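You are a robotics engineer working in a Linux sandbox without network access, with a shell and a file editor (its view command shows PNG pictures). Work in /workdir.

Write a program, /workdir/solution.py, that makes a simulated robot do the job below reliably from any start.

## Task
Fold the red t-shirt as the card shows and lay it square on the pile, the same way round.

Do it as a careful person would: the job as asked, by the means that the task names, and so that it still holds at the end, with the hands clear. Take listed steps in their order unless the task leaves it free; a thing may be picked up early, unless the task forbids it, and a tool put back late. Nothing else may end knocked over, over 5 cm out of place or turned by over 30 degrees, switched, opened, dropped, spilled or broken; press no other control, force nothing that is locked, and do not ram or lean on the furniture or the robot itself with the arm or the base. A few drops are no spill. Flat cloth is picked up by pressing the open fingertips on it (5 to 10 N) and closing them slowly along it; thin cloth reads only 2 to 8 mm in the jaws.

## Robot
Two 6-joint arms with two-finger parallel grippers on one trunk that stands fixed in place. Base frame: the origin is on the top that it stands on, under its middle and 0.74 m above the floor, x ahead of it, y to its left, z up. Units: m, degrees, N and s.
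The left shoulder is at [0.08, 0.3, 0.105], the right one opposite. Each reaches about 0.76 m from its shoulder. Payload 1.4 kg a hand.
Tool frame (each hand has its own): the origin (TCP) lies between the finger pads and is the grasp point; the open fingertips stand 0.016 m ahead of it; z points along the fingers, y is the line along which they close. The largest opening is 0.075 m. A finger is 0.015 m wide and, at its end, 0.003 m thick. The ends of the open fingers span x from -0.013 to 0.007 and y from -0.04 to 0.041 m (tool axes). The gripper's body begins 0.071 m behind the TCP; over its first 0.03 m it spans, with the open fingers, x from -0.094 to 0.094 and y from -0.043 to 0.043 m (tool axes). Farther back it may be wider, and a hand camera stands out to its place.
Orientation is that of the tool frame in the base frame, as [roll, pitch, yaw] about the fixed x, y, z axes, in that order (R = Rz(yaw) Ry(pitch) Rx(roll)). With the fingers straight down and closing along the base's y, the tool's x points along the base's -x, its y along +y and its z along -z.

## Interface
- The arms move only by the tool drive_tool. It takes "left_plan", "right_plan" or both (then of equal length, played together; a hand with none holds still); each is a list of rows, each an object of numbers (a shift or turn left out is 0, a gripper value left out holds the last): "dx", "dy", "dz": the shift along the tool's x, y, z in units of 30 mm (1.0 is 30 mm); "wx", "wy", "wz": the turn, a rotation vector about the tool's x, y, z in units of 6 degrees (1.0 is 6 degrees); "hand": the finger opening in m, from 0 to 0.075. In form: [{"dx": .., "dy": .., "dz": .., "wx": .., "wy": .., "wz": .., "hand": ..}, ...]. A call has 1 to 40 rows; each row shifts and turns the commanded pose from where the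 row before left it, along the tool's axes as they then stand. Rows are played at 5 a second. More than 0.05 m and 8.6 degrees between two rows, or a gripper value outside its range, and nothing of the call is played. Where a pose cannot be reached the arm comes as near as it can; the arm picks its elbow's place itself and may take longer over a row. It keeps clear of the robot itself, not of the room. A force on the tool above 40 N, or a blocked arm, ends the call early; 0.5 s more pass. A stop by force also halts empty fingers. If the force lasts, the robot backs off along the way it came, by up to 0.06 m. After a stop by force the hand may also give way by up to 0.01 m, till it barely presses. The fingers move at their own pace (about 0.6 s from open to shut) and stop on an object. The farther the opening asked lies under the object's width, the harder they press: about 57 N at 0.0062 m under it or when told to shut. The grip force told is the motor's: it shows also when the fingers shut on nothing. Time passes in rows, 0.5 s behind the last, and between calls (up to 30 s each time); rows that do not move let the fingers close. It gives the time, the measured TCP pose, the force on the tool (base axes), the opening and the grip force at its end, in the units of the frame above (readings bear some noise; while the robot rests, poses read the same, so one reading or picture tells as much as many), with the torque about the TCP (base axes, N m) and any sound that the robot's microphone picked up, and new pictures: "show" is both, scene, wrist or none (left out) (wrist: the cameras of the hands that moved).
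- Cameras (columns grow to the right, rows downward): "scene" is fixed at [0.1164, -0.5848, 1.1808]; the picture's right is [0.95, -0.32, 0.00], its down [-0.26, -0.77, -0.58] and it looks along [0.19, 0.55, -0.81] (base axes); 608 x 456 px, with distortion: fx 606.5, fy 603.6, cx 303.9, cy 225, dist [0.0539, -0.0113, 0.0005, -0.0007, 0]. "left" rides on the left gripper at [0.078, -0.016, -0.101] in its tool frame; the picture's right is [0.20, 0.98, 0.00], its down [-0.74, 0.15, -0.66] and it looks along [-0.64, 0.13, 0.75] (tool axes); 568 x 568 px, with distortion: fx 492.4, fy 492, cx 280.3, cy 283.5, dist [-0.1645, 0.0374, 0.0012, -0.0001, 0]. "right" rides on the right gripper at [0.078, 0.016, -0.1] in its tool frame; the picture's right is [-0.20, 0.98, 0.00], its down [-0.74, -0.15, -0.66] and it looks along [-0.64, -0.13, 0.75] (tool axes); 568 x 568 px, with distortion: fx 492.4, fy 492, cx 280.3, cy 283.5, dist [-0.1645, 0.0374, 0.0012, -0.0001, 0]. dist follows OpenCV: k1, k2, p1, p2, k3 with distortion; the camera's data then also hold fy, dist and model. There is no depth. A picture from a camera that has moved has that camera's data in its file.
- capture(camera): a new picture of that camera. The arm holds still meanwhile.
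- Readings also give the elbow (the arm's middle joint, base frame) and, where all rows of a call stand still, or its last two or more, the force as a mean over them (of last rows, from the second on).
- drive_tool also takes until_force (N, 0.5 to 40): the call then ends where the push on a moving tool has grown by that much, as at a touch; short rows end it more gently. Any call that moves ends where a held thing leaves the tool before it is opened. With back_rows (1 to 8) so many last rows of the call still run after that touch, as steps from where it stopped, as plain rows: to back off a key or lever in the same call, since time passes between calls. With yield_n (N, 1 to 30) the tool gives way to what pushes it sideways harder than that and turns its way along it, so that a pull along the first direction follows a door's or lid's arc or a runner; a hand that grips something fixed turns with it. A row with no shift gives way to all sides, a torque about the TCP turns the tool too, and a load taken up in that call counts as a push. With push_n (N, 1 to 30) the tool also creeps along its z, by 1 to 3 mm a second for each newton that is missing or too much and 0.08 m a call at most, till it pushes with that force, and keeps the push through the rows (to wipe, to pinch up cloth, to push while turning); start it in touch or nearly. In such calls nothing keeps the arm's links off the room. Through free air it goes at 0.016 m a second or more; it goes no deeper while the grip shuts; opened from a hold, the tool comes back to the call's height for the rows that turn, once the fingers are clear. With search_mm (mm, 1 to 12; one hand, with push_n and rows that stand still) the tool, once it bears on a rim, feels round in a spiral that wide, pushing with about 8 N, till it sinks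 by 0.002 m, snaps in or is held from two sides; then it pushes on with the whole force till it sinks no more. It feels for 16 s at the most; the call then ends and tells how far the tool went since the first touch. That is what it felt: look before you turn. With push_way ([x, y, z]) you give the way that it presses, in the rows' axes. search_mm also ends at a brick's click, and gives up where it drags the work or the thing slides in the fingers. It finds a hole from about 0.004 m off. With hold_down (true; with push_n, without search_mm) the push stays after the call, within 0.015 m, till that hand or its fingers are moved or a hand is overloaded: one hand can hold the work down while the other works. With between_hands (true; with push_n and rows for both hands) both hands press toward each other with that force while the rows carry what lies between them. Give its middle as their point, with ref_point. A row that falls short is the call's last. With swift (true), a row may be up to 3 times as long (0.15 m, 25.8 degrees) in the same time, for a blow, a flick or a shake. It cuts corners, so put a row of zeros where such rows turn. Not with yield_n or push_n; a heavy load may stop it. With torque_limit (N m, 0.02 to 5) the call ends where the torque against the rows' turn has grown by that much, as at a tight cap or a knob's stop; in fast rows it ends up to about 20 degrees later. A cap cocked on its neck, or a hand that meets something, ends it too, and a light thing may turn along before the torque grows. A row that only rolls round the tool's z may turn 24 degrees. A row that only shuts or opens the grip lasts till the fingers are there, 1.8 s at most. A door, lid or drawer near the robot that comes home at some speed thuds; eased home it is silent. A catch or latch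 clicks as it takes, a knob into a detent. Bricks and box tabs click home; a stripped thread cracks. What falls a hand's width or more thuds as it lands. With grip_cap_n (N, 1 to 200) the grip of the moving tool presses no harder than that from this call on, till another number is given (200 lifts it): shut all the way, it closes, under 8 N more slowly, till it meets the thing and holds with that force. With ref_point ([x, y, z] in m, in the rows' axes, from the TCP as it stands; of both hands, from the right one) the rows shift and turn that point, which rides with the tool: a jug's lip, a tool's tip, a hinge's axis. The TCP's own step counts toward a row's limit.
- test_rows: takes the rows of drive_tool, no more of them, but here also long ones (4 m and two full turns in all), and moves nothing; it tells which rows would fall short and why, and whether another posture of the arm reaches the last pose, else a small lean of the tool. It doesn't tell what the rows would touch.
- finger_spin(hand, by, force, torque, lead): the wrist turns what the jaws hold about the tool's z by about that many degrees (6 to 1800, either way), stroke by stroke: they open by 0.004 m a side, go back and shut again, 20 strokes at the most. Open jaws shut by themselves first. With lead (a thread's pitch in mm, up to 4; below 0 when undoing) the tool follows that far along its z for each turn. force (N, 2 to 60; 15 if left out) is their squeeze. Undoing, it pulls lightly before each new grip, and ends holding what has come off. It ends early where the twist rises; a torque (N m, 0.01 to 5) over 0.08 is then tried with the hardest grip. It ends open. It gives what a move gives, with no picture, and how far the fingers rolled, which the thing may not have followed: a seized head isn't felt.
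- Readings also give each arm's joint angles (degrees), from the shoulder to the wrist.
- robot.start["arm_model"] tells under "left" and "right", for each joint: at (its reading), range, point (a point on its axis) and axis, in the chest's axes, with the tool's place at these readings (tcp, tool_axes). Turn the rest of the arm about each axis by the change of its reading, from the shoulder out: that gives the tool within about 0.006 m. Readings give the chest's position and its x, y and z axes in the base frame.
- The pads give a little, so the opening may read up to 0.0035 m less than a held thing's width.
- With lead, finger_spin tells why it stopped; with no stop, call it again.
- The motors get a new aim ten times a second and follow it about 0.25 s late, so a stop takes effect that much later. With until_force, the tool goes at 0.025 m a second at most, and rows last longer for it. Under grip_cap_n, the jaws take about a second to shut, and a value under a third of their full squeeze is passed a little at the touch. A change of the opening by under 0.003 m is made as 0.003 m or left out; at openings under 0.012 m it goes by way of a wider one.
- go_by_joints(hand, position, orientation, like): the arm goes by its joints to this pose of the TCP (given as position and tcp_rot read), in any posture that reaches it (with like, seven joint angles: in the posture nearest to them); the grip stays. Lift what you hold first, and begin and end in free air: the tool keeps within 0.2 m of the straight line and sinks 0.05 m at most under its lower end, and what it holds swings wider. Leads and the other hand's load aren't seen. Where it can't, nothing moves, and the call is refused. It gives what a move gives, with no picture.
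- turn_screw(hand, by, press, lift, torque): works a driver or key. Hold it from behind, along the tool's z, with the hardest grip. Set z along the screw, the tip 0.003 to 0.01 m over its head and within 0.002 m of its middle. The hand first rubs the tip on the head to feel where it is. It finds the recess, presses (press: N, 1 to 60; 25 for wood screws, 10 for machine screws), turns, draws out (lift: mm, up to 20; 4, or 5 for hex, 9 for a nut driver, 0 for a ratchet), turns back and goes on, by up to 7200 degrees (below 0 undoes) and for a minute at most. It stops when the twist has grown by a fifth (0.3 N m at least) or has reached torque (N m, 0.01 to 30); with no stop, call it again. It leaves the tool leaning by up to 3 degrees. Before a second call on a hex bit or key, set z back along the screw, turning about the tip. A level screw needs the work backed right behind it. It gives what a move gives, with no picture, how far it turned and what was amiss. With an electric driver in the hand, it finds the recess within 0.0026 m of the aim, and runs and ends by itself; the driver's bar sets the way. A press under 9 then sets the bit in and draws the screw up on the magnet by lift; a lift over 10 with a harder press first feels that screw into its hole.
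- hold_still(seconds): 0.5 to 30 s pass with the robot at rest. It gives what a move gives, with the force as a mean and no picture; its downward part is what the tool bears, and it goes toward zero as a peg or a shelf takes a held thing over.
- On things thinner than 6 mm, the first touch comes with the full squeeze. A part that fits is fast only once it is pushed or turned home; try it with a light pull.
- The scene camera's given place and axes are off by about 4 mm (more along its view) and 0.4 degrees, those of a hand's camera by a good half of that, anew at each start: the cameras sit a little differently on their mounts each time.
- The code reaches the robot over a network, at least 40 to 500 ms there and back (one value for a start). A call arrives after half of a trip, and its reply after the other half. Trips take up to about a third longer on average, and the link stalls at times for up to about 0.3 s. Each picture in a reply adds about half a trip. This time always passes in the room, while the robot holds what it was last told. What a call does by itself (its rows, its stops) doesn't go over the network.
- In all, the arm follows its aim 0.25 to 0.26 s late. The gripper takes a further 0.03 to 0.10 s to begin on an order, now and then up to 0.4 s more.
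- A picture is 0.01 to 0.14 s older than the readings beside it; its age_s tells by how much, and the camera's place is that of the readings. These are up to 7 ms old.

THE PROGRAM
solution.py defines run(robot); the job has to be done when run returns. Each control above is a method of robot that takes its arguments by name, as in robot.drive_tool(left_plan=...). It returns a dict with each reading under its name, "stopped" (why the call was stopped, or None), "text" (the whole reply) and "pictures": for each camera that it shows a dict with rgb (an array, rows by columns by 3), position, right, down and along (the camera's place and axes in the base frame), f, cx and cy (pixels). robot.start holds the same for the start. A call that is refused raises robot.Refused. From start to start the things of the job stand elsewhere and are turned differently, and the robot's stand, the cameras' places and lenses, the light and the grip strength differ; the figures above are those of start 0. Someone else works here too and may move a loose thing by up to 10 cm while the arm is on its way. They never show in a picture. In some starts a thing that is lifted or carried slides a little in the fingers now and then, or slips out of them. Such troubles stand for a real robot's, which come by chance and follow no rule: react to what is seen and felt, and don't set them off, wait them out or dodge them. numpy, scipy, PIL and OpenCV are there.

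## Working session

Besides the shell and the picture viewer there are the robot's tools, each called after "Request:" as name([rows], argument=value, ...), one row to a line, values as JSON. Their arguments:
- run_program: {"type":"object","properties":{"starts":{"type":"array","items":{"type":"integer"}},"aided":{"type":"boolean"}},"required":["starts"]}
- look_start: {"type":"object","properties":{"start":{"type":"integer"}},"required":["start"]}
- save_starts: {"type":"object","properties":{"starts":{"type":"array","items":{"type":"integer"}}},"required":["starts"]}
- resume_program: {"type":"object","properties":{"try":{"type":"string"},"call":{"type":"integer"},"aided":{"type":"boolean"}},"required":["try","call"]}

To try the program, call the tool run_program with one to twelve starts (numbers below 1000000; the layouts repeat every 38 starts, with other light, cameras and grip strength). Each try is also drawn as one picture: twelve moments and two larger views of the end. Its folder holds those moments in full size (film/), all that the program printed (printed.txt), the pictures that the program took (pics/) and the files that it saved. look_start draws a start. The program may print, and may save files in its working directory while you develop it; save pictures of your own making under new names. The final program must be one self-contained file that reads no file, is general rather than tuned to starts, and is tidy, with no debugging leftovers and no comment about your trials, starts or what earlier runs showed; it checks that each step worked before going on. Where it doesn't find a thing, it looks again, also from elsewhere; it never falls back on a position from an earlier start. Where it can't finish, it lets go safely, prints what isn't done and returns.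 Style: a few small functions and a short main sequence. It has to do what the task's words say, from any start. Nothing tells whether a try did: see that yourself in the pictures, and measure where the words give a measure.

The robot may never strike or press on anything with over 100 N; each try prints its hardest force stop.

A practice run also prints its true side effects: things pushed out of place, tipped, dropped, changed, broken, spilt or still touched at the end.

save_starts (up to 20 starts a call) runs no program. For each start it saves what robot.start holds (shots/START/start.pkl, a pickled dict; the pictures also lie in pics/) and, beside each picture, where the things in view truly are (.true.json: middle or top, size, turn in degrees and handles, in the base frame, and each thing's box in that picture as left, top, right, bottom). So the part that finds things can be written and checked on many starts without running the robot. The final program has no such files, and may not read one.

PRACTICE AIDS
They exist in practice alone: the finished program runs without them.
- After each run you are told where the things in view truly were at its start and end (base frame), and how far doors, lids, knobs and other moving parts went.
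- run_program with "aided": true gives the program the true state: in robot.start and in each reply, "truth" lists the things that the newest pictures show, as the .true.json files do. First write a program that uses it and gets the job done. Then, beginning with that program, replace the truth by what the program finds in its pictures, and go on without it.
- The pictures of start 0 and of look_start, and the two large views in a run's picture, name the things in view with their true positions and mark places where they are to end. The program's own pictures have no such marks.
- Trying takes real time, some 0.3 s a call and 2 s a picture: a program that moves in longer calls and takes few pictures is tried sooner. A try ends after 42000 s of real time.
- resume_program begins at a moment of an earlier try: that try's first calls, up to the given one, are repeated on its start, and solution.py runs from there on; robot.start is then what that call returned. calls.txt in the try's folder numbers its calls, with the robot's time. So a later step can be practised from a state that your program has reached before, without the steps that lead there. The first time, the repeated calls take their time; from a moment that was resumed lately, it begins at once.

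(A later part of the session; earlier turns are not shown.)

View /workdir/tmp/t.png

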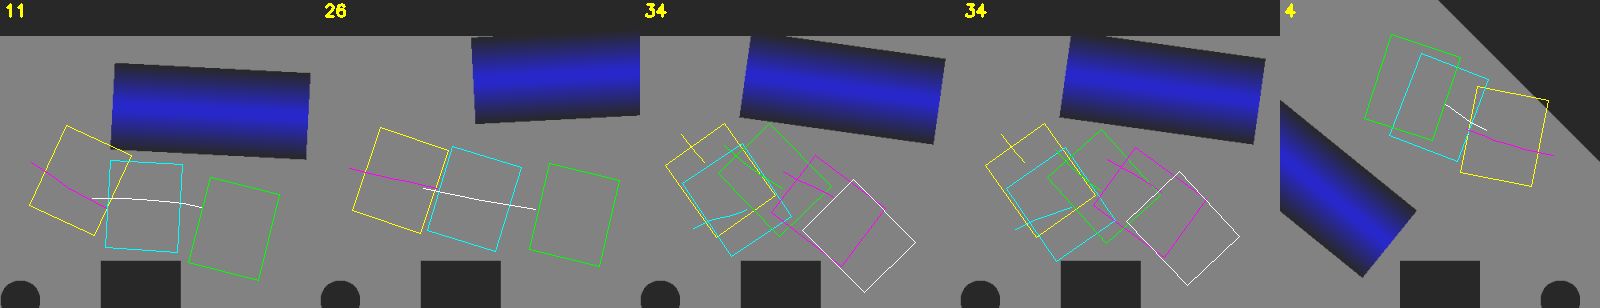

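```bash
cd /workdir/dev; wc -l parts/*.py; ls
```

```text
  398 parts/a_base.py
  127 parts/b_cal.py
  177 parts/c_see.py
  114 parts/d_room.py
  182 parts/e_plan.py
  373 parts/f_shirt.py
  192 parts/g_moves.py
  264 parts/h_job.py
 1827 total
E3.py
E4.py
__pycache__
all4.sh
c10.py
c11.py
c12.py
c13.py
c4.py
c5.py
c6.py
c7.py
c8.py
c9.py
cal.py
cal2.py
cal3.py
col.py
d1.py
d2.py
d3.py
dry.py
ed.py
edges.py
ev.py
ex.py
fake.py
fk2.py
fk3.py
fk4.py
harness.py
hf.py
job.py
k3.py
kin.py
kin2.py
lay.py
ld.py
lib.py
lv.py
m3.py
mot.py
mot2.py
old1
parts
place.py
plan.py
pr.py
pr2.py
rm.py
rp.py
rz.py
see.py
sp.py
sq.py
sv.py
t1.py
t10.py
t11.py
t12.py
t13.py
t14.py
t15.py
t16.py
t17.py
t18.py
t19.py
t2.py
t20.py
t21.py
t22.py
t23.py
t24.py
t25.py
t26.py
t27.py
t28.py
t29.py
t3.py
t30.py
t31.py
t32.py
t33.py
t34.py
t35.py
t36.py
t4.py
t40.py
t41.py
t42.py
t43.py
t44.py
t45.py
t46.py
t47.py
t48.py
t49.py
t5.py
t50.py
t51.py
t52.py
t53.py
t54.py
t55.py
t56.py
t57.py
t58.py
t6.py
t7.py
t8.py
t9.py
tp.py
troom.py
tv.py
util.py
vw.py
x_end.py
x_full.py
x_half.py
x_log.py
x_percept.py
x_pile.py
x_res.py
x_short.py
```

```bash
cd /workdir/dev; cat parts/h_job.py
```

```text
# ----------------------------------------------------------------------------------------------------- the job

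def far_corners(room, shirt, trail, by_hem):
    """The two corners of the shirt that are most likely its cuffs, and the directions in which they point.

    In a heap they lie far apart, away from the collar, which sticks out most. After a lay by the hem they stick
    out sideways. After any other lay, one is the corner that trailed and the other lies farthest from it.
    """
    points, outward, angles = shirt.tips()
    if len(points) < 3:
        (points, outward), angles = along(shirt.rim, 0.05), 0
    apart = norm(points[:, None] - points)
    doubt = room.crowding(points[:, None], 0.015) / 30 + angles / 1500
    worth = -least_strain(np.stack(np.broadcast_arrays(points[:, None], points), 2)[:, :, None]) / 300 - (apart < 0.1)
    if not trail.any():
        doubt += apart[at(depth_in(shirt.depth > 0.05), points).argmin()] < 0.08
    elif by_hem:
        doubt += dot(points - shirt.centre, trail) < -0.03
    else:
        worth[(dot(points, trail) + worth.max(1) - doubt).argmax()] += 1
    both = list(np.unravel_index((worth + apart - doubt - doubt[:, None]).argmax(), worth.shape))
    return points[both], outward[both]


def lay_by_corners(arms, room, shirt, by_hem):
    corners, outward = far_corners(room, shirt, arms.trail, by_hem)
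    order = left_first(corners[None])
    grips, yaw = (corners - 0.013 * outward)[order], bearing(outward)[order]
    hang_and_lay(arms, room, shirt, grips, yaw, open_lay(room, grips, yaw), opening=0.04, slack=45, lag=0.025)


def lay_by_hem(arms, room, shirt, corners):
    """Takes little cloth, with the fingers turned so that the hem's very edge is taut: else the hem rolls over."""
    corners = corners[left_first(corners[None])]
    across = bearing(corners[0] - corners[1])
    side = np.sign(wrap(bearing(shirt.centre - corners[1]) - across))
    inward, yaw = toward(across + 90 * side), across + side * np.array([-15, 15])
    grips = np.array([shirt.edge(point, inward) + 0.006 * inward
                      for point in narrowed(corners, norm(corners[0] - corners[1]) - 0.05)])
    hang_and_lay(arms, room, shirt, grips, yaw, flat_lay(room, grips, yaw), opening=0.04)


def spread_out(arms, room):
    """Hangs the shirt from far corners until its hem shows, and lays it flat by the hem."""
    hem_lays = tries = 0
    for _ in range(14):
        shirt, tries = survey(arms, room), tries + 1
        frame = hem_lays and flat_frame(shirt)
        if frame:
            return shirt, *frame
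        hem = hem_corners(shirt, arms.trail) if hem_lays < 2 and tries < 3 else None
        with may_miss(arms):
            if hem is not None:
                lay_by_hem(arms, room, shirt, hem)
            elif tries < 5:
                lay_by_corners(arms, room, shirt, hem_lays > 0)
            else:
                heap_up(arms, room, shirt, CELLS[shirt.depth > 0.015], 0)
            hem_lays, tries = 0 if hem is None else hem_lays + 1, 0
    raise Failed("the shirt would not lie flat")


def lay_over(arms, room, shirt, pose, line, side):
    """Hangs the shirt from the line of a side fold and lays it on its other face, with that side folded in."""
    inward = toward(pose[2] + np.array([180, 0]))[::side]
    edge = np.array([shirt.edge(point, way) for point, way in zip(put(pose, line), inward)])
    grips = edge + np.array([[0.02], [HEM_GRIP]])[::side] * inward
    lay = put(room.strips[side][1], laying_sideways(side))
    hang_and_lay(arms, room, shirt, grips, pose[2], lay, opening=(0.036, 0.045)[::side])


@persistent
def turn_flat_shirt(arms, room):
    """Spreads the shirt and turns it over once; returns the side that is folded in and whether it is face down."""
    shirt, pose, hem = spread_out(arms, room)
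    side = min(room.strips, key=lambda s: room.strips[s][0] + first_cost(room, put(pose, fold_line(hem, s))))
    lay_over(arms, room, shirt, pose, fold_line(hem, side), side)
    return side, shows_print(shirt)


def fold_sides(arms, room, side, face_down):
    """Turns the shirt over till it is face down with one side folded in well, then folds in the other side."""
    for _ in range(5):
        shirt = survey(arms, room)
        pose, middle = half_frame(shirt, side)
        face_down = face_down and not shows_print(shirt)
        with may_miss(arms):
            if face_down and abs(middle) < 0.02 and is_even(shirt, pose, side):
                return fold_second_side(arms, room, shirt, pose, side, np.clip(middle, 0, 0.008))
            border = shirt.border(pose, -side, [HEM_GRIP - LENGTH])[0]
            lay_over(arms, room, shirt, pose, fold_line(-LENGTH, side, border, middle), side)
            face_down = not face_down
    raise Failed("the first side would not fold in evenly")


def fold_second_side(arms, room, shirt, pose, side, wider):
    """Folds the hem's corner and the sleeve over; returns the pose of the strip."""
    hem = shirt.extreme(pose, (-1, -side), x=(-1, -0.3)) + vec(0.018)
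    cuff = shirt.extreme(pose, (0.3, -side), x=(-0.25, 1)) + vec(-0.018, side * 0.01)
    fold = np.array([vec(0, -side * y) for y in (min(STRIP, -side * hem[1] - 0.058), STRIP + wider)])

    def land(points):
        return put(pose, local(pose, points) * [1, -1, 1] + 2 * fold + 0.008 * UP)

    fold_over(arms, room, shirt, put(pose, [hem, cuff]), toward(pose[2] + 90 * side), land, 0.1, 0.9)
    return shifted(pose, 0, -side * wider / 2)


@persistent
def fold_hem(arms, room, near):
    """Folds the hem up to the collar; returns the pose of the packet."""
    shirt = survey(arms, room, 0.006)
    xs = np.linspace(0.03 - LENGTH, -0.05, 10)
    left, right = shirt.border(near, 1, xs), shirt.border(near, -1, xs)
    slope, offset = np.polyfit(xs, (left - right) / 2, 1)
    strip = shifted(near, 0, offset, np.degrees(slope))
    if np.abs(local(strip, shirt.rim)[:, 1]).max() > STRIP + 0.022 or (left + right).min() < 2 * STRIP - 0.05:
        raise Failed("the sides are not folded in straight")
    corners = np.array([shirt.extreme(strip, (-1, side)) - vec(0, 0.02 * side) for side in (1, -1)])
    top = shirt.extreme(strip, (1, 0))[0]
    crease = top - PILE_SIZE[0] - 0.015
    land = put(strip, (corners - corners.mean(0)) * [0, 1, 0] + vec(2 * crease - corners[:, 0].mean() - BITE, 0, 0.02))
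    fold_over(arms, room, shirt, put(strip, corners), toward(strip[2]), lambda _: land, 0.13, 0.45, range(-40, 41, 20))
    return shifted(strip, top - PILE_SIZE[0] / 2)


def bring(arms, room, look, plan_move, near, goal, within):
    """Slides the packet or the pile until it lies within (distance, angle) of the goal; returns its pose."""
    for _ in range(9):
        shape, near, _ = look(arms, room, near)
        if look is not find_packet:
            room.pile = near
        there = norm(level(near - goal)) < within[0] and abs(wrap(near[2] - goal[2])) < within[1]
        move = None if there else plan_move(room, near, goal)
        if move is None:
            return near
        with may_miss(arms):
            press_on(arms, shape, move.path, move.opening, move.force)
            if look is not find_packet:
                room.home, room.pile = near if room.home is None else room.home, move.end
            slide(arms, move.path, move.force)
            near = move.end
    raise Failed("a folded shirt would not slide into place")


@persistent
def turn_over(arms, room, near):
    """Lifts the packet by its fold and lays it on the pile, on its other face."""
    room.pile = find_pile(arms, room, room.pile)[1]
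    room.keep_off(room.pile)
    shirt, pose, size = find_packet(arms, room, near)
    inward, fold = toward(pose[2]), put(pose, [(-size[0] / 2, y) for y in (FLIP_GRIP, -FLIP_GRIP)])
    edge = np.array([shirt.edge(point, inward) for point in fold])
    lift = edge + (FLIP_LIFT[..., :1] + PILE_SIZE[0] / 2) * inward + FLIP_LIFT[..., 2:] * UP
    path = plan_flip(room, lift, put(room.pile, FLIP_LAY))
    pinch(arms, shirt, path, 0.05, 8)
    for first, last, speed in ((2, 7, 0.12), (7, 9, 0.1), (9, -2, 0.1)):
        carry(arms, path, first, last, speed)
    let_go(arms, path, 0.025)


def pat_smooth(arms, room, shirt, pose):
    """Pats the shirt on the pile down where it stands up."""
    cells = put(pose, np.stack(np.meshgrid(np.arange(-0.12, 0.12, 0.001), np.arange(-0.1, 0.1, 0.001)), -1))
    heights, sure = relief(shirt.views, cells, PILE_TOP + np.arange(0, 0.06, 0.002))
    heights = cv2.GaussianBlur((heights - PILE_TOP) * (sure > 0.2) * (shirt.inside(cells) > 0.012), (0, 0), 3)
    for _ in range(4):
        if heights.max() < 0.031:
            return
        bump = cells.reshape(-1, 3)[heights.argmax()]
        heights[norm(cells - bump) < 0.04] = 0
        path = plan_either(room, bump + (PILE_TOP + np.array([[0.012], [0.013]])) * UP, np.full(2, pose[2] + 90), 0, 0)
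        with may_miss(arms):
            press_on(arms, shirt, path, 0.03, 0)
            arms.go(path.step(0, speed=0.15))
            arms.park()


def stack(arms, room, packet):
    """Draws the pile within reach of both hands and turns the packet over onto it; returns its pose there."""
    room.pile = find_pile(arms, room, room.pile)[1]
    for _ in range(3):
        spot, dock = flip_places(room, packet)
        packet = bring(arms, room, find_packet, plan_slide, packet, spot, (0.02, 10))
        room.keep_off(packet)
        if abs(wrap(bring(arms, room, find_pile, plan_tow, room.pile, dock, (0.035, 180)) - dock)[2]) < 15:
            break
    turn_over(arms, room, packet)
    shirt, pose, size = find_stack(arms, room, room.pile)
    if np.abs(size - PILE_SIZE).max() > 0.022 or beyond(pose, size, shirt.rim).max() > 0.016:
        raise Failed("the shirt on the pile is not neat")
    pat_smooth(arms, room, shirt, pose)
    return pose


def push_home(arms, room, near):
    room.keep_off()
    pose = bring(arms, room, find_stack, plan_push, near, room.home, (0.015, 12))
    if norm(local(room.home, pose)) > 0.045 or abs(wrap(pose[2] - room.home[2])) > 28:
        raise Failed("the pile is not back in its place")


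def take_off_pile(arms, room):
    """Lays the shirt on the table, if any of it lies on the pile."""
    for _ in range(4):
        room.keep_off(room.pile)
        shirt = find(arms, room, close_views(arms, room, vec(*room.pile[:2], PILE_TOP), 3), is_red, PILE_TOP)
        depth = np.minimum(shirt.depth, -beyond(room.pile, PILE_SIZE, CELLS))
        if depth.max() < 0.015:
            return
        with may_miss(arms):
            heap_up(arms, room, shirt, CELLS[depth >= min(depth.max(), 0.05)], PILE_TOP)
    raise Failed("the shirt would not come off the pile")


def prepare(arms):
    """Calibrates the arms, charts the room, draws the pile aside if it is in the way, and chooses where to work."""
    if arms.room:
        take_off_pile(arms, arms.room)
    arms.park()
    room = arms.room = Room(*calibrate(arms), home=arms.room and arms.room.home)
    room.pile = find_pile(arms, room, room.pile)[1]
    room.keep_off()
    bring(arms, room, find_pile, plan_tow, room.pile, out_of_the_way(room), (0.03, 180))
    room.keep_off(room.pile)
    room.strips = {side: strip_place(room, side) for side in (1, -1)}
    return room


def fold_and_stack(arms):
    room = prepare(arms)
    side, face_down = turn_flat_shirt(arms, room)
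    strip = fold_sides(arms, room, side, face_down)
    packet = fold_hem(arms, room, strip)
    pile = stack(arms, room, packet)
    if room.home is not None:
        push_home(arms, room, pile)


def put_pile_back(arms, room):
    take_off_pile(arms, room)
    room.keep_off()
    bring(arms, room, find_pile, plan_tow, room.pile, room.home, (0.025, 180))


def succeeds(job, arms, *known):
    """Whether a job gets done; where it doesn't, the hands let go."""
    try:
        job(arms, *known)
        return True
    except Failed as trouble:
        print("Letting go:", trouble)
        put_down(arms)
        return False


def run(robot):
    arms = Arms(robot)
    if any(succeeds(fold_and_stack, arms) for _ in range(ATTEMPTS)):
        print("The shirt is folded and lies on the pile.")
        return
    print("Not done: the shirt does not lie neatly folded on the pile.")
    if arms.room and arms.room.home is not None and not succeeds(put_pile_back, arms, arms.room):
        print("Not done: the pile is not back in its place.")
```

```bash
cd /workdir/dev; cat parts/a_base.py
```

```text
"""Fold the red t-shirt as the card shows and lay it square on the pile, the same way round.

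Units are metres and degrees. A pose on the table is (x, y, angle). A shirt's frame has its origin in the middle
of the neck line and its x axis from the hem to the collar; a folded shirt's origin is its middle.
"""
import re
from contextlib import contextmanager, suppress
from dataclasses import dataclass

import cv2
import numpy as np
from scipy import ndimage
from scipy.spatial import cKDTree
from scipy.spatial.transform import Rotation

UP = np.array([0, 0, 1.0])
ATTEMPTS = 6


class Failed(Exception):
    """A step did not leave the shirt as it should."""


class Missed(Failed):
    """A step did not get hold of the shirt, which still lies as it did."""


# ---------------------------------------------------------------------------------------------------- geometry

def vec(x, y=0.0, z=0.0):
    return np.array([x, y, z], float)


def dot(a, b):
    return (a * b).sum(-1)


def norm(v):
    return np.linalg.norm(v, axis=-1)


def unit(v):
    return v / np.maximum(norm(v), 1e-9)[..., None]


def level(v):
    return v * [1, 1, 0]


def wrap(angle):
    return (angle + 180) % 360 - 180


def toward(angle):
    a = np.radians(angle)
    return np.stack([np.cos(a), np.sin(a), np.zeros_like(a)], -1)


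def bearing(v):
    return np.degrees(np.arctan2(v[..., 1], v[..., 0]))


def turn(axis, angle=1.0):
    v = np.asarray(axis) * np.radians(angle)[..., None]
    return Rotation.from_rotvec(v.reshape(-1, 3)).as_matrix().reshape(v.shape[:-1] + (3, 3))


def put(pose, points):
    """Points given in the frame of a pose (or of many poses), in the base frame."""
    p = np.asarray(points, float)
    g = np.reshape(pose, np.shape(pose)[:-1] + (1,) * (p.ndim - 1) + (3,))
    c, s = np.cos(np.radians(g[..., 2])), np.sin(np.radians(g[..., 2]))
    x, y = g[..., 0] + c * p[..., 0] - s * p[..., 1], g[..., 1] + s * p[..., 0] + c * p[..., 1]
    return np.stack([x, y, 0 * x + (p[..., 2] if p.shape[-1] == 3 else 0)], -1)


def local(pose, points):
    """Points of the base frame, in the frame of a pose."""
    return put((0, 0, -pose[2]), points[..., :2] - pose[:2])


def shifted(pose, x, y=0.0, angle=0.0):
    return np.r_[put(pose, (x, y))[:2], wrap(pose[2] + angle)]


def off_line(p, a, b):
    """Distance of p from the segment ab."""
    d = b - a
    return norm(p - a - d * np.clip(dot(p - a, d) / (dot(d, d) + 1e-9), 0, 1)[..., None])


def excess(x, scale):
    """A cost that is nil up to zero and rises steeply past scale."""
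    return (np.maximum(x, 0) / scale) ** 3


def grid(*axes):
    return np.stack(np.meshgrid(*axes), -1).reshape(-1, len(axes)).astype(float)


# -------------------------------------------------------------------------------------------------- kinematics

HANDS = ("left", "right")
SIDE = {"left": 1, "right": -1}
BASE = {hand: vec(0.06, 0.3 * SIDE[hand], 0.105) for hand in HANDS}
UPPER_ARM, FOREARM, CRANK = 0.264, 0.2522, 13.76
LOW, HIGH = np.array([-145, -37, 14, -88, -88, -118.0]), np.array([145, 118, 175, 88, 88, 118.0])
TIP = vec(-0.003, 0, 0.016)
HAND_BALLS = np.array([(0, y, -0.016, 0.015) for y in (-0.025, 0.025)]
                      + [(-0.007, y, -0.056, 0.025) for y in (-0.025, 0.025)]
                      + [(x, y, -0.101, 0.02) for x in (-0.075, -0.027, 0.023, 0.081) for y in (-0.025, 0.025)]
                      + [(0.085, 0, -0.121, 0.03), (-0.041, 0, -0.141, 0.035), (-0.041, 0, -0.181, 0.035)])
RADII = np.array([0.02, 0.02, 0.027, 0.027] + [0.02] * 4 + [0.016] * 4 + [0.025, 0.033, 0.037]
                 + [0.04, 0.035, 0.05, 0.042, 0.04, 0.04, 0.042, 0.056, 0.04, 0.04, 0.042, 0.055, 0.045])


def tool(yaw, tilt=0.0):
    """Orientation with the fingers down, closing across yaw and tilted toward it."""
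    return turn(UP, yaw) @ turn([0, -1, 0], tilt) @ np.diag([-1.0, 1, -1])


def chain(hand, q):
    """Fingertip place, tool axes, and (shoulder, elbow, forearm end, wrist, wrist axis, elbow axis)."""
    out, across = toward(q[..., 0]), toward(q[..., 0] + 90)
    _, lift, bend, pitch, swing, roll = np.moveaxis(np.radians(q), -1, 0)[..., None]

    def link(angle):
        return np.sin(angle) * out + np.cos(angle) * UP

    slope = lift + bend + pitch
    shoulder = BASE[hand] + 0.02 * out
    elbow = shoulder + UPPER_ARM * link(lift)
    end = elbow + FOREARM * link(lift + bend - np.radians(CRANK))
    wrist, normal = end + 0.075 * link(slope), link(slope + np.pi / 2)
    z = np.cos(swing) * link(slope) + np.sin(swing) * across
    x = np.cos(roll) * normal + np.sin(roll) * np.cross(z, normal)
    axes = np.stack([x, np.cross(z, x), z], -1)
    return wrist + 0.181 * z + 0.041 * x, axes, (shoulder, elbow, end, wrist, normal, across)


def joints_for(hand, tip, axes, offset=0.0, counted=6):
    """Joint angles for a fingertip pose, and the margin of the counted joints to the arm's limits."""
    x, z = axes[..., 0], axes[..., 2]
    wrist = tip - 0.181 * z - 0.041 * x - BASE[hand]
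    out, across = toward(bearing(wrist)), toward(bearing(wrist) + 90)
    slope = (np.arctan2(dot(z, out), z[..., 2]) + 0.4 * np.pi) % (2 * np.pi) - 0.4 * np.pi
    normal = np.cos(slope)[..., None] * out - np.sin(slope)[..., None] * UP
    u, v = dot(wrist, out) - 0.02 - 0.075 * np.sin(slope), wrist[..., 2] - 0.075 * np.cos(slope)
    knee = np.arccos(np.clip((u * u + v * v - UPPER_ARM ** 2 - FOREARM ** 2) / (2 * UPPER_ARM * FOREARM), -1, 1))
    lift = np.arctan2(u, v) - np.arctan2(FOREARM * np.sin(knee), UPPER_ARM + FOREARM * np.cos(knee))
    bend = knee + np.radians(CRANK)
    swing = np.arcsin(np.clip(dot(z, across), -1, 1))
    roll = np.arctan2(dot(np.cross(normal, x), z), dot(normal, x))
    q = np.degrees(np.stack([np.radians(bearing(wrist)), lift, bend, slope - lift - bend, swing, roll], -1))
    margin = np.minimum(q - offset - LOW, HIGH - q + offset)[..., :counted].min(-1)
    return q, np.minimum(margin, (UPPER_ARM + FOREARM - np.hypot(u, v)) * 500)


def reach(hand, tip, axes, offset=0.0):
    """Joint angles for a pose, with the tool tilted no more than the arm needs."""
    tilts = np.array(sorted(np.arange(-40, 125.0), key=abs))
    q, margin = joints_for(hand, tip, turn(unit(np.cross(tip - BASE[hand], UP)), tilts) @ axes, offset, 5)
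    return np.clip(q[np.argmax(np.minimum(margin, 4) - np.abs(tilts) / 20)], LOW + offset + 2, HIGH + offset - 2)


def balls(hand, q):
    """Centres of the balls (see RADII) that cover the hand and the arm."""
    tip, axes, (shoulder, elbow, end, wrist, normal, _) = chain(hand, q)
    arm = ([wrist - 0.065 * normal, wrist - 0.05 * normal + (end - wrist) * 2 / 3]
           + [end + (elbow - end) * f for f in np.linspace(0, 1, 6)]
           + [shoulder + (elbow - shoulder) * f for f in (0.75, 0.5, 0.25, 0)] + [BASE[hand] - 0.06 * UP + 0 * tip])
    held = tip[..., None, :] + HAND_BALLS[:, :3] @ np.swapaxes(axes, -1, -2)
    return np.concatenate([held, np.stack(arm, -2)], -2).astype(np.float32)


def gap(a, b):
    """Clearance between the balls of the two arms."""
    a, b = a[..., :26, :], b[..., :26, :]
    square = dot(a, a)[..., None] + dot(b, b)[..., None, :] - 2 * a @ np.swapaxes(b, -1, -2)
    return (np.sqrt(np.abs(square)) - RADII[:26, None] - RADII[:26]).min((-1, -2))


def own_gap(b):
    """Clearance of an arm's balls from the trunk, the arms' feet and its own upper arm."""
    x, y, z = b[..., 0], np.abs(b[..., 1]), b[..., 2]
    trunk = np.minimum(np.hypot(x, y) - 0.016, np.sqrt(x * x + y * y + (z - 0.02) ** 2) - 0.066) - RADII
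    feet = np.sqrt((x - 0.06) ** 2 + (y - np.clip(y, 0.23, 0.37)) ** 2 + z * z) - 0.056 - RADII
    arm = norm(b[..., :15, None, :] - b[..., None, -5:, :]) - RADII[:15, None] - RADII[-5:]
    return np.min([trunk.min(-1), feet[..., :15].min(-1), arm.min((-1, -2))], 0)


def levers(hand, q, back=0.0):
    """Each joint's lever for a downward force at the fingertips, or a little back from them."""
    tip, axes, (shoulder, elbow, end, wrist, normal, across) = chain(hand, q)
    pivots = ((shoulder, UP), (shoulder, across), (elbow, across), (end, across), (wrist, -normal), (wrist, axes[:, 2]))
    point = tip + (wrist + 0.06 * axes[:, 2] - tip) * back
    return np.array([dot(np.cross(point - origin, -UP), axis) for origin, axis in pivots])


def sag(hand, q):
    """How far the joints give under the hand's weight, unseen by their motors."""
    return levers(hand, q, 1.0) * [0, 1.8 * np.sin(np.radians(q[0])) ** 2, 0, 3.6, 10.8, 0]


def posed(hand, q, errors):
    """True fingertip pose at the read joint angles q."""
    tip, axes, _ = chain(hand, q + errors[:6] + sag(hand, q))
    return tip + vec(*errors[12:]), axes


# ------------------------------------------------------------------------------------------------------ motion

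FRICTION = np.array([0.4, 0.9, 0.6, 0.6, 0.55, 0.45])
PLAY = np.array([0.14, 0.03, 0.03, 0.05, 0.07, 0.11])
STIFFNESS = np.array([80, 80, 80, 30, 10, 10.0])
PARKED = np.array([0, -35, 110, 75, 0, 0.0])


@dataclass
class Step:
    """goals gives each hand joint angles, a (tip, axes) pair to go to in a line, or None to stay.

    opening is one for all of these hands, or one for each.
    """
    goals: dict
    opening: float = None
    speed: float = 0.25
    spin: float = 80
    rows: int = 0
    press: float = 0


class Arms:
    """Drives both arms to true poses, making up for the joints' friction, give and calibration errors.

    trail points from where the hands last let go of the shirt to where its free end lies; it is zero for a heap.
    """

    def __init__(self, robot):
        self.robot, self.reply, self.room, self.adrift, self.trail = robot, robot.start, None, set(), vec(0)
        self.q, self.sent, self.way, self.push, self.optics = {}, {}, {}, {}, {}
        self.errors = {hand: np.zeros(14) for hand in HANDS}
        for hand in HANDS:
            self.sync(hand)

    def read(self, hand):
        return (np.delete(self.reply[hand + "_joint angles"], 2) - [0, 0, 0, 0, 90, 0]) * signs(hand)

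    def sync(self, hand):
        self.q[hand], self.way[hand], self.push[hand] = self.read(hand), np.zeros(6), 0.0
        self.sent[hand] = chain(hand, self.q[hand])[:2]

    def angles(self, hand):
        return self.read(hand) - PLAY * self.way[hand]

    def pose(self, hand):
        return posed(hand, self.angles(hand), self.errors[hand])

    def span(self):
        return norm(self.pose("left")[0] - self.pose("right")[0])

    def holds(self, hand):
        return 0.001 < self.reply[hand + "_opening"] < 0.018

    def solve(self, hand, tip, axes):
        q = reach(hand, tip - vec(*self.errors[hand][12:]), axes, self.errors[hand][:6])
        return q - self.errors[hand][:6] - sag(hand, q)

    def path(self, hand, goal):
        """Joint angles as a function of the share of the way to the goal."""
        q = self.q[hand]
        if not isinstance(goal, tuple):
            return lambda share: q + (np.clip(goal, LOW + 1, HIGH - 1) - q) * share
        tip, axes = posed(hand, q, self.errors[hand])
        end = posed(hand, self.solve(hand, *goal), self.errors[hand])[1]
        swing = Rotation.from_matrix(end @ axes.T).as_rotvec(degrees=True)
        return lambda share: self.solve(hand, tip + (goal[0] - tip) * share, turn(swing, share) @ axes)

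    def command(self, hand, q):
        """The pose to command so that the joints come to rest at q."""
        give = np.degrees(self.push[hand] * levers(hand, q) / STIFFNESS)
        return chain(hand, q + FRICTION * self.way[hand] + give)[:2]

    def aims(self, step, hands):
        """Yields, row by row, the pose and the opening that each hand is told during a step."""
        paths = {hand: self.path(hand, goal) for hand, goal in step.goals.items() if goal is not None}
        count = max([step.rows or rows_needed(hand, path, step) for hand, path in paths.items()], default=1)
        openings = dict(zip(step.goals, np.broadcast_to(step.opening, len(step.goals))))
        for i in range(count):
            for hand, path in paths.items():
                q = path((i + 1) / count)
                self.way[hand] = np.clip(self.way[hand] + (q - self.q[hand]) / 0.7, -1, 1)
                self.push[hand] += (step.press - self.push[hand]) / (count - i)
                self.q[hand] = q
            yield {hand: (*self.command(hand, self.q[hand]), openings.pop(hand, None)) for hand in hands}

    def give_up(self, trouble):
        for hand in HANDS:
            self.sync(hand)
        self.adrift = set(HANDS)
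        raise Failed(trouble)

    def play(self, aims, show):
        """Plays aims in one call, which a row that falls short ends; returns how many were played."""
        plans = {hand + "_plan": rows_for(self.sent[hand], [aim[hand] for aim in aims]) for hand in aims[0]}
        swift = any(too_long(row) for rows in plans.values() for row in rows)
        try:
            self.reply = self.robot.drive_tool(**plans, swift=swift, show=show)
        except self.robot.Refused as refusal:
            self.give_up(str(refusal))
        if self.reply["stopped"]:
            self.give_up(self.reply["stopped"])
        short = dict(re.findall(r"(left|right) hand out of reach.*?row (\d+)", self.reply["text"]))
        played = min(map(int, short.values()), default=len(aims))
        for hand, aim in aims[played - 1].items():
            self.sent[hand] = self.command(hand, self.read(hand)) if hand in short else aim[:2]
        self.adrift.update(short)
        return played

    def go(self, *steps, show="none"):
        """Plays the steps; raises Failed if the arms did not get to their end."""
        hands = [hand for hand in HANDS if any(hand in step.goals for step in steps)]
        aims = [aim for step in steps for aim in self.aims(step, hands)]
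        while aims:
            aims = aims[self.play(aims[:40], show):]
        if any(norm(chain(hand, self.q[hand])[0] - self.sent[hand][0]) > 0.05 for hand in self.adrift):
            self.give_up("a pose was out of reach")

    def anchor(self, hand):
        """Sets the hand's command anew, as rows only shift it."""
        tip, axes = self.sent[hand]
        like = np.insert(self.q[hand] * signs(hand) + [0, 0, 0, 0, 90, 0], 2, 0)
        with suppress(self.robot.Refused):
            self.reply = self.robot.go_by_joints(
                hand=hand, position=(tip - axes @ TIP).tolist(), like=like.tolist(),
                orientation=Rotation.from_matrix(axes).as_euler("xyz", degrees=True).tolist())
            self.adrift.remove(hand)

    def travel(self, goals, opening=None, show="none"):
        """Goes to joint angles, round the things of the room once that is known."""
        vias = [detours(self.room, self.q, goals)] if self.room else []
        self.go(*[Step(stage, opening) for stage in vias + [goals]], show=show)

    def park(self, hands=HANDS):
        self.travel(dict.fromkeys(hands, PARKED), 0.075)
        for hand in sorted(self.adrift.intersection(hands)):
            self.anchor(hand)

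    def view(self, hand):
        """The hand's newest picture with the camera's true place."""
        picture = self.reply["pictures"][hand]
        tip, axes = chain(hand, self.read(hand))[:2]
        camera = np.array([picture["right"], picture["down"], picture["along"]]).T
        return self.placed({**picture, "hand": hand, "q": self.angles(hand),
                            "mount": (axes.T @ (picture["position"] - tip), axes.T @ camera)})

    def placed(self, view):
        eye, axes = camera_pose(view, self.errors[view["hand"]])
        return {**view, "eye": eye, "axes": axes, **self.optics.get(view["hand"], {})}

    def tour(self, hand, postures):
        """Takes a picture at each posture and parks the arm again."""
        views = []
        for q in postures:
            self.travel({hand: q}, show="wrist")
            views.append(self.view(hand))
        self.park([hand])
        return views


def signs(hand):
    return np.array([-SIDE[hand], 1, 1, 1, SIDE[hand], -SIDE[hand]])


def rows_for(start, aims):
    """The rows of drive_tool that take a hand's command from its start through the aims."""
    rows = []
    for (tip, axes, *_), (new_tip, new_axes, opening) in zip([start] + aims, aims):
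        shift = axes.T @ (new_tip - new_axes @ TIP - tip) + TIP
        numbers = np.r_[shift / 0.03, Rotation.from_matrix(axes.T @ new_axes).as_rotvec(degrees=True) / 6]
        rows.append(dict(zip(("dx", "dy", "dz", "wx", "wy", "wz"), numbers.tolist())))
        if opening is not None:
            rows[-1]["hand"] = float(opening)
    return rows


def rows_needed(hand, path, step):
    tips, axes, _ = chain(hand, np.array([path(share) for share in np.linspace(0, 1, 7)]))
    turns = np.degrees(Rotation.from_matrix(np.swapaxes(axes[:-1], 1, 2) @ axes[1:]).magnitude())
    seconds = 6 * max(norm(np.diff(tips, axis=0)).max() / step.speed, turns.max() / step.spin)
    return max(1, int(np.ceil(5 * seconds - 1e-6)))


def too_long(row):
    """Whether a row needs drive_tool's swift mode."""
    return bool(norm([row["dx"], row["dy"], row["dz"]]) > 1.65 or norm([row["wx"], row["wy"], row["wz"]]) > 1.41)
```

```bash
cd /workdir/dev; cat parts/d_room.py parts/e_plan.py
```

```text
# -------------------------------------------------------------------------------------------------------- room

PILE_SIZE, PILE_TOP, LOW_THING, CARD_HEIGHT = (0.22, 0.18), 0.042, 0.09, 0.27
PILE_OUTLINE = [(-0.104, 0.081), (-0.104, -0.081), (0.09, -0.087), (0.104, -0.05), (0.095, -0.025), (0.092, 0),
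                (0.095, 0.025), (0.104, 0.05), (0.09, 0.087), (-0.104, 0.081)]
FEET = (norm(CELLS) < 0.05) | ((CELLS[..., 0] < 0.1) & (np.abs(np.abs(CELLS[..., 1]) - 0.3) < 0.1))


def cloud(views, pairs):
    """The places in space of the matched spots."""
    points = []
    for i, j, a, b in pairs:
        a, b, base = unit(a @ views[i]["axes"].T), unit(b @ views[j]["axes"].T), views[j]["eye"] - views[i]["eye"]
        normal = np.cross(a, b)
        sine = norm(normal) + 1e-9
        far_a, far_b = [dot(np.cross(base, ray), normal) / sine ** 2 for ray in (b, a)]
        good = (np.abs(normal @ base) < 0.004 * far_a * sine) & (sine > 0.08) & (far_a > 0.1) & (far_b > 0.1)
        points.append(views[i]["eye"] + a[good] * far_a[good, None])
    points = np.concatenate(points)
    return points[cKDTree(points).query_ball_point(points, 0.025, return_length=True) > 7]


def table_test(views, shirt):
    """A test for the colour that the table has round the shirt, in each hand's camera."""
    ring, colour = (-0.07 < shirt.depth) & (shirt.depth < -0.03), {}
    for hand in HANDS:
        charts = [from_above(view, np.dstack([*tints(view, 2), view["unhidden"] & ~is_red(view)]), 0)[ring]
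                  for view in views if view["hand"] == hand]
        colour[hand] = np.median(np.concatenate([chart[chart[:, 3] > 0.99, :3] for chart in charts]), 0)

    def is_table(view):
        red, blue, green = [tint - usual for tint, usual in zip(tints(view, 2), colour[view["hand"]])]
        return (np.abs(red) < 0.15) & (np.abs(blue) < 0.25) & (green > -1.0)

    return is_table


def card_heights(points):
    """A chart of the standing card, a tent whose front is the steep plane that most points lie on."""
    points = points[points[:, 2] < CARD_HEIGHT]
    if len(points) < 50:
        return np.zeros(CELLS.shape[:2])
    a, b, c = points[np.random.default_rng(0).integers(len(points), size=(3, 300))]
    normals = unit(np.cross(b - a, c - a))
    on = (np.abs(normals @ points.T - dot(normals, a)[:, None]) < 0.008) & (np.abs(np.abs(normals[:, 2:]) - 0.35) < 0.2)
    front = points[on[on.sum(1).argmax()]]
    if len(front) < 50:
        return np.zeros(CELLS.shape[:2])
    normal = np.linalg.svd(front - front.mean(0), full_matrices=False)[2][-1]
    normal *= np.sign(normal[2])
    run = normal[2] / norm(normal[:2])
    foot = np.r_[(front.mean(0) + unit(level(normal)) * run * front[:, 2].mean())[:2], bearing(-normal)]
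    left, right = np.percentile(local(foot, front)[:, 1], [0.5, 99.5]) + [-0.035, 0.035]
    x, y, _ = np.moveaxis(local(foot, CELLS), -1, 0)
    heights = np.clip(CARD_HEIGHT - (np.abs(x - CARD_HEIGHT * run) - 0.01) / run, 0, CARD_HEIGHT)
    return heights * ((left < y) & (y < right))


class Room:
    """Charts of the distance to anything but free table (clear), to the card, and to all that stands there.

    pile is the pile's pose as last known; home is where it belongs, once it has been slid away from there.
    doubted is where a shirt lay when it last seemed to have been moved.
    """

    def __init__(self, views, pairs, home):
        shirt, blue = Shape(views, is_red, 0.01, doubt=0.2), Shape(views, is_blue, 0.02, doubt=1)
        yes, no = votes(views, table_test(views, shirt), 0)
        points = cloud(views, pairs)
        card = card_heights(points[(points[:, 2] > 0.01) & (at(shirt.depth, points) < -0.03)])
        free = ((yes > no + 0.5) | (np.maximum(shirt.depth, blue.depth) > -0.03)) & (card == 0) & ~FEET
        self.free = largest(stout(free, 0.02), shirt.mask + 1e-6)
        hull = cv2.convexHull(cv2.findNonZero(self.free.astype(np.uint8)))
        table = cv2.fillPoly(np.zeros(FEET.shape, np.uint8), [hull], 1) > 0
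        things = table & ~self.free & (no > 1) & (depth_in(FEET) < -0.03) & (depth_in(card > 0) < -0.02)
        self.fixed = np.maximum(card, LOW_THING * stout(things & (blue.depth < -0.06), 0.015))
        self.from_card = -depth_in(card > 0) if card.any() else np.ones(FEET.shape)
        self.pile, self.home, self.doubted = np.r_[blue.centre[:2], 0], home, vec(0)
        self.keep_off(self.pile)

    def keep_off(self, *poses):
        """Charts folded shirts at these poses."""
        under = np.zeros(self.free.shape, bool)
        for pose in poses:
            under |= beyond(pose, PILE_SIZE, CELLS) < 0.015
        height = np.maximum(self.fixed, PILE_TOP * under)[::5, ::5, None]
        self.space = ndimage.distance_transform_edt(height <= 5 * CELL * np.arange(45), 5 * CELL)
        self.clear, self.from_things = depth_in(self.free & ~under), -depth_in(FEET | under | (self.fixed > 0))

    def crowding(self, points, margin):
        """Cost of points that have less than margin of free table round them, summed over the last axis."""
        return ((np.clip(margin - at(self.clear, points), 0, 0.12) / 0.025) ** 2).sum(-1)

    def distance(self, points):
        """How far points in space are from what stands on the table."""
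        cells = np.rint((points * [-1, -1, 1] + [CORNER, CORNER, 0]) / (5 * CELL)).astype(int)
        return self.space[tuple(np.moveaxis(np.clip(cells, 0, np.array(self.space.shape) - 1), -1, 0))]

    def brushing(self, tips):
        """Cost of fingertips coming near a thing, or of the cloth that hangs from them passing near the card."""
        cost = excess(0.085 - at(self.from_card, tips), 0.03) + excess(0.06 - self.distance(tips), 0.015)
        return np.minimum(cost, 60)

    def open_spot(self):
        """The roomiest place on the table that lies well within reach."""
        spots = grid(np.arange(0.2, 0.42, 0.01), np.arange(-0.2, 0.2, 0.01), [0])
        return spots[at(self.clear, spots).argmax()]

    def clearance(self, centres):
        """How far the balls of a hand, without its fingers, and of its arm stay from the table and what is on it."""
        centres = centres[..., 4:24, :]
        return (np.minimum(self.distance(centres), centres[..., 2]) - RADII[4:24]).min(-1)


# ---------------------------------------------------------------------------------------------------- planning

HOVER = 0.09
DETOURS = grid([0.2, 0.5, 0.8], [0, -25, 25], [0, -20], [0, -20, 20], [0, -30], [0], [0])
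LEANS = grid(np.arange(-40, 100, 8), np.arange(-36, 37, 12))


@dataclass
class Path:
    """Tips and axes of the hands: above the cloth, on it, along their way, and twice on leaving it."""
    hands: tuple
    tips: np.ndarray
    axes: np.ndarray
    spins: list
    cost: np.ndarray

    def step(self, k, shift=0.0, width=None, **options):
        tips = narrowed(self.tips[k], width) if width else self.tips[k]
        return Step(dict(zip(self.hands, zip(tips + shift, self.axes[k]))), **options)

    def steps(self, first, last, speed, spin=60, press=0):
        return [self.step(k, speed=speed, spin=spin, press=press) for k in range(len(self.tips))[first:last]]


def narrowed(pairs, width):
    middle = pairs.mean(-2, keepdims=True)
    return middle + unit(pairs - middle) * width / 2


def heading(pairs):
    """For each of a row of pairs of points, the direction from the second to the first."""
    return np.unwrap(bearing(pairs[:, 0] - pairs[:, 1]), period=360)[:, None]


def nearer_hand(point):
    return "left" if point[1] > 0 else "right"


def stretch(hand, points):
    """Rough cost of a hand being too far out, too near its foot or behind the trunk."""
    foot, flat, z = BASE[hand][:2], points[..., :2], np.minimum(points[..., 2], 0.2)
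    return (excess(norm(flat - foot) - 0.45 - z / 2, 0.075) + excess(0.2 + z / 4 - norm(flat - foot), 0.03)
            + excess(0.16 - off_line(np.zeros(2), foot, flat), 0.03))


def strain(pairs):
    """Rough cost of the worst of a row of (left, right) places of the hands."""
    left, right, a, b = level(pairs[..., 0, :]), level(pairs[..., 1, :]), level(BASE["left"]), level(BASE["right"])

    def parts(p, q, r, s):
        return np.cross(q - p, r - p)[..., 2] * np.cross(q - p, s - p)[..., 2] < 0

    apart = np.minimum(off_line(left, b, right), off_line(right, a, left))
    return (stretch("left", pairs[..., 0, :]) + stretch("right", pairs[..., 1, :])
            + excess(np.minimum(0.22, norm(left - right)) - apart, 0.035)
            + 50 * (parts(a, left, b, right) & parts(b, right, a, left))).max(-1)


def least_strain(pairs):
    return np.minimum(strain(pairs), strain(pairs[..., ::-1, :]))


def left_first(pairs):
    """The slice that gives each hand the points of a row of pairs that suit it."""
    return slice(None, None, 1 if strain(pairs) < strain(pairs[:, ::-1]) else -1)


def risk(room, centres):
    """Cost of an arm's balls being near the robot or the room."""
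    return excess(0.035 - own_gap(centres), 0.009) + np.minimum(excess(0.04 - room.clearance(centres), 0.014), 80)


def rated(room, hand, tips, axes):
    """Joint angles, balls and cost of poses."""
    q, margin = joints_for(hand, tips, axes)
    centres = balls(hand, q)
    return q, centres, excess(12 - margin, 5) + risk(room, centres)


def postures(room, hand, tips, yaw, wish, spins):
    """Axes, balls, cost and roll for each spin of the fingers, each point of a path and each lean of the hand."""
    out = np.unwrap(bearing(tips - BASE[hand]), period=360)
    wanted = np.unwrap(yaw, period=360) - out
    wanted = wrap(wanted[1] + spins[:, None]) + wanted - wanted[1]
    roll = np.clip(wanted, -105, 105)
    leans = toward(out - 90)[:, None] * LEANS[:, :1] + toward(out)[:, None] * LEANS[:, 1:]
    axes = turn(leans) @ tool(out + roll)[:, :, None]
    axes[:, 1] = tool(yaw[1] + spins[:, None], np.linspace(-44, 44, len(LEANS)))
    q, centres, cost = rated(room, hand, tips[:, None], axes)
    care = np.where(tips[:, 2] < 0.1, 4, 0.5) + 8 * (np.arange(len(tips)) == 1)
    cost += (1 - dot(axes[..., 2], wish[:, None])) * care[:, None]
    cost += 300 * axes[..., 2, 1] ** 2 * (tips[:, 2:] == tips[1, 2])
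    cost += ((wanted - roll) ** 2 * care / 4000 + (wrap(2 * spins[:, None]) / 60) ** 2 / len(tips))[..., None]
    return axes, centres, cost, q[..., 5]


def smoothest(axes, cost, roll):
    """Indices of the spin and of the leans that make the cheapest smooth path."""
    fingers, total, back = axes[..., 2], cost[:, 0], []
    for k in range(1, cost.shape[1]):
        bend = np.abs(1 - fingers[:, k] @ np.swapaxes(fingers[:, k - 1], 1, 2))
        flips = np.abs(roll[:, k, :, None] - roll[:, k - 1, None]) > 120
        ways = total[:, None] + (120 if k == 1 else 20) * bend ** 1.5 + 100 * flips
        back.append(ways.argmin(-1))
        total = ways.min(-1) + cost[:, k]
    spin, *leans = np.unravel_index(total.argmin(), total.shape)
    for best in back[::-1]:
        leans.insert(0, best[spin, leans[0]])
    return spin, np.arange(len(leans)), leans


def clash(a, b):
    return excess(0.035 - gap(a, b), 0.011)


def plan(room, hands, tips, yaw, lean=0.45, slack=15, spins=None):
    """Finds the hands' orientations along tips (point, hand), which begin on the cloth and end where it is let go.

    The fingers close across yaw, give or take slack. At the end they point back by lean toward where they came
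    from; with a lean below zero they point ahead all the way.
    """
    back = lean * unit(level(tips[-1] - tips[-2]))
    out = tips[-1] + 0.03 * unit(UP + back) + 0.006 * unit(back)
    yaw = np.pad(yaw + 0 * tips[..., 0], ((1, 2), (0, 0)), "edge")
    tips = np.r_[[tips[0] + HOVER * UP], tips, [out, out + 0.07 * UP]]
    inward = level(tips[:, ::-1] - tips)
    wish = unit(inward) * np.clip((0.24 - norm(inward)) * 3.5, 0, 0.45)[..., None] - UP
    wish[-4 if lean > 0 else 0:-1] -= back
    spins = spins or [grid(np.arange(-slack, slack + 1, 15), [0, 180]).sum(1)] * len(hands)
    axes, centres, cost, roll = zip(*[postures(room, hand, tips[:, i], yaw[:, i], unit(wish[:, i]), spins[i])
                                      for i, hand in enumerate(hands)])
    if len(hands) == 1:
        cost = [cost[0] + clash(centres[0], balls(HANDS[1 - HANDS.index(*hands)], PARKED))]
    picks, meeting = list(map(smoothest, axes, cost, roll)), 0
    for i in (0, 1, 0) * (len(hands) - 1):
        other = centres[1 - i][picks[1 - i]]
        if clash(centres[i][picks[i]], other).sum() > 0.1:
            picks[i] = smoothest(axes[i], cost[i] + clash(centres[i], other[:, None]), roll[i])
        both = np.array([centres[i][picks[i]], other])
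        meeting = np.maximum(clash(*both), np.r_[clash(*(both[:, :-1] + both[:, 1:]) / 2), 0])
    total = meeting + room.brushing(tips).sum(1) + sum(c[pick] for c, pick in zip(cost, picks))
    return Path(hands, tips, np.stack([a[pick] for a, pick in zip(axes, picks)], 1),
                [s[[pick[0]]] for s, pick in zip(spins, picks)], total)


def best_of(paths):
    return min(paths, key=lambda path: path.cost.sum())


def detours(room, starts, goals):
    """For both hands, joint angles to pass on the way to their goals, so as to keep off the room and each other."""
    vias, centres, cost, share = [], [], [], np.linspace(0, 1, 6)[1:, None]
    for hand in HANDS:
        start, goal = starts[hand], goals.get(hand, starts[hand])
        options = DETOURS if hand in goals else DETOURS[:1]
        via = np.clip(start + (goal - start) * options[:, :1] + options[:, 1:], LOW + 1, HIGH - 1)[:, None]
        centres.append(balls(hand, np.concatenate([start + (via - start) * share, via + (goal - via) * share], 1)))
        cost.append((risk(room, centres[-1]) + excess(0.12 - centres[-1][..., :2, 2].min(-1), 0.02)).sum(1)
                    + norm(options[:, 1:]) / 10 + np.abs(options[:, 0] - 0.5))
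        vias.append(via[:, 0])
    left, right = [np.argsort(c)[:20] for c in cost]
    total = cost[0][left, None] + cost[1][right] + clash(centres[0][left, None], centres[1][right]).sum(-1)
    i, j = np.unravel_index(total.argmin(), total.shape)
    return {hand: via for hand, via in zip(HANDS, (vias[0][left[i]], vias[1][right[j]])) if hand in goals}


def view_postures(room, hand, target, count):
    """Joint angles from which a hand's camera looks down on the target from different sides."""
    slant, side, spin, far = grid(np.arange(0, 57, 8), np.arange(0, 360, 30), np.arange(0, 360, 15), [0.35, 0.4]).T
    mount, ray = vec(0.081, -0.016 * SIDE[hand], -0.117), unit(vec(-0.45, 0.1 * SIDE[hand], 0.88))
    axes = turn(toward(side), slant) @ tool(spin) @ turn(unit(np.cross(ray, UP)), np.degrees(np.arccos(ray[2])))
    eyes = target - far[:, None] * (axes @ ray)
    tips = eyes - axes @ mount
    q, _, cost = rated(room, hand, tips, axes)
    cost += slant / 10 + 15 * (0.4 - far) + excess(0.16 - tips[:, 2], 0.02)
    chosen = []
    for _ in range(count):
        chosen.append(cost.argmin())
        cost += 4 * np.exp(-(norm(eyes - eyes[chosen[-1]]) / 0.12) ** 2)
    return q[chosen]
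```

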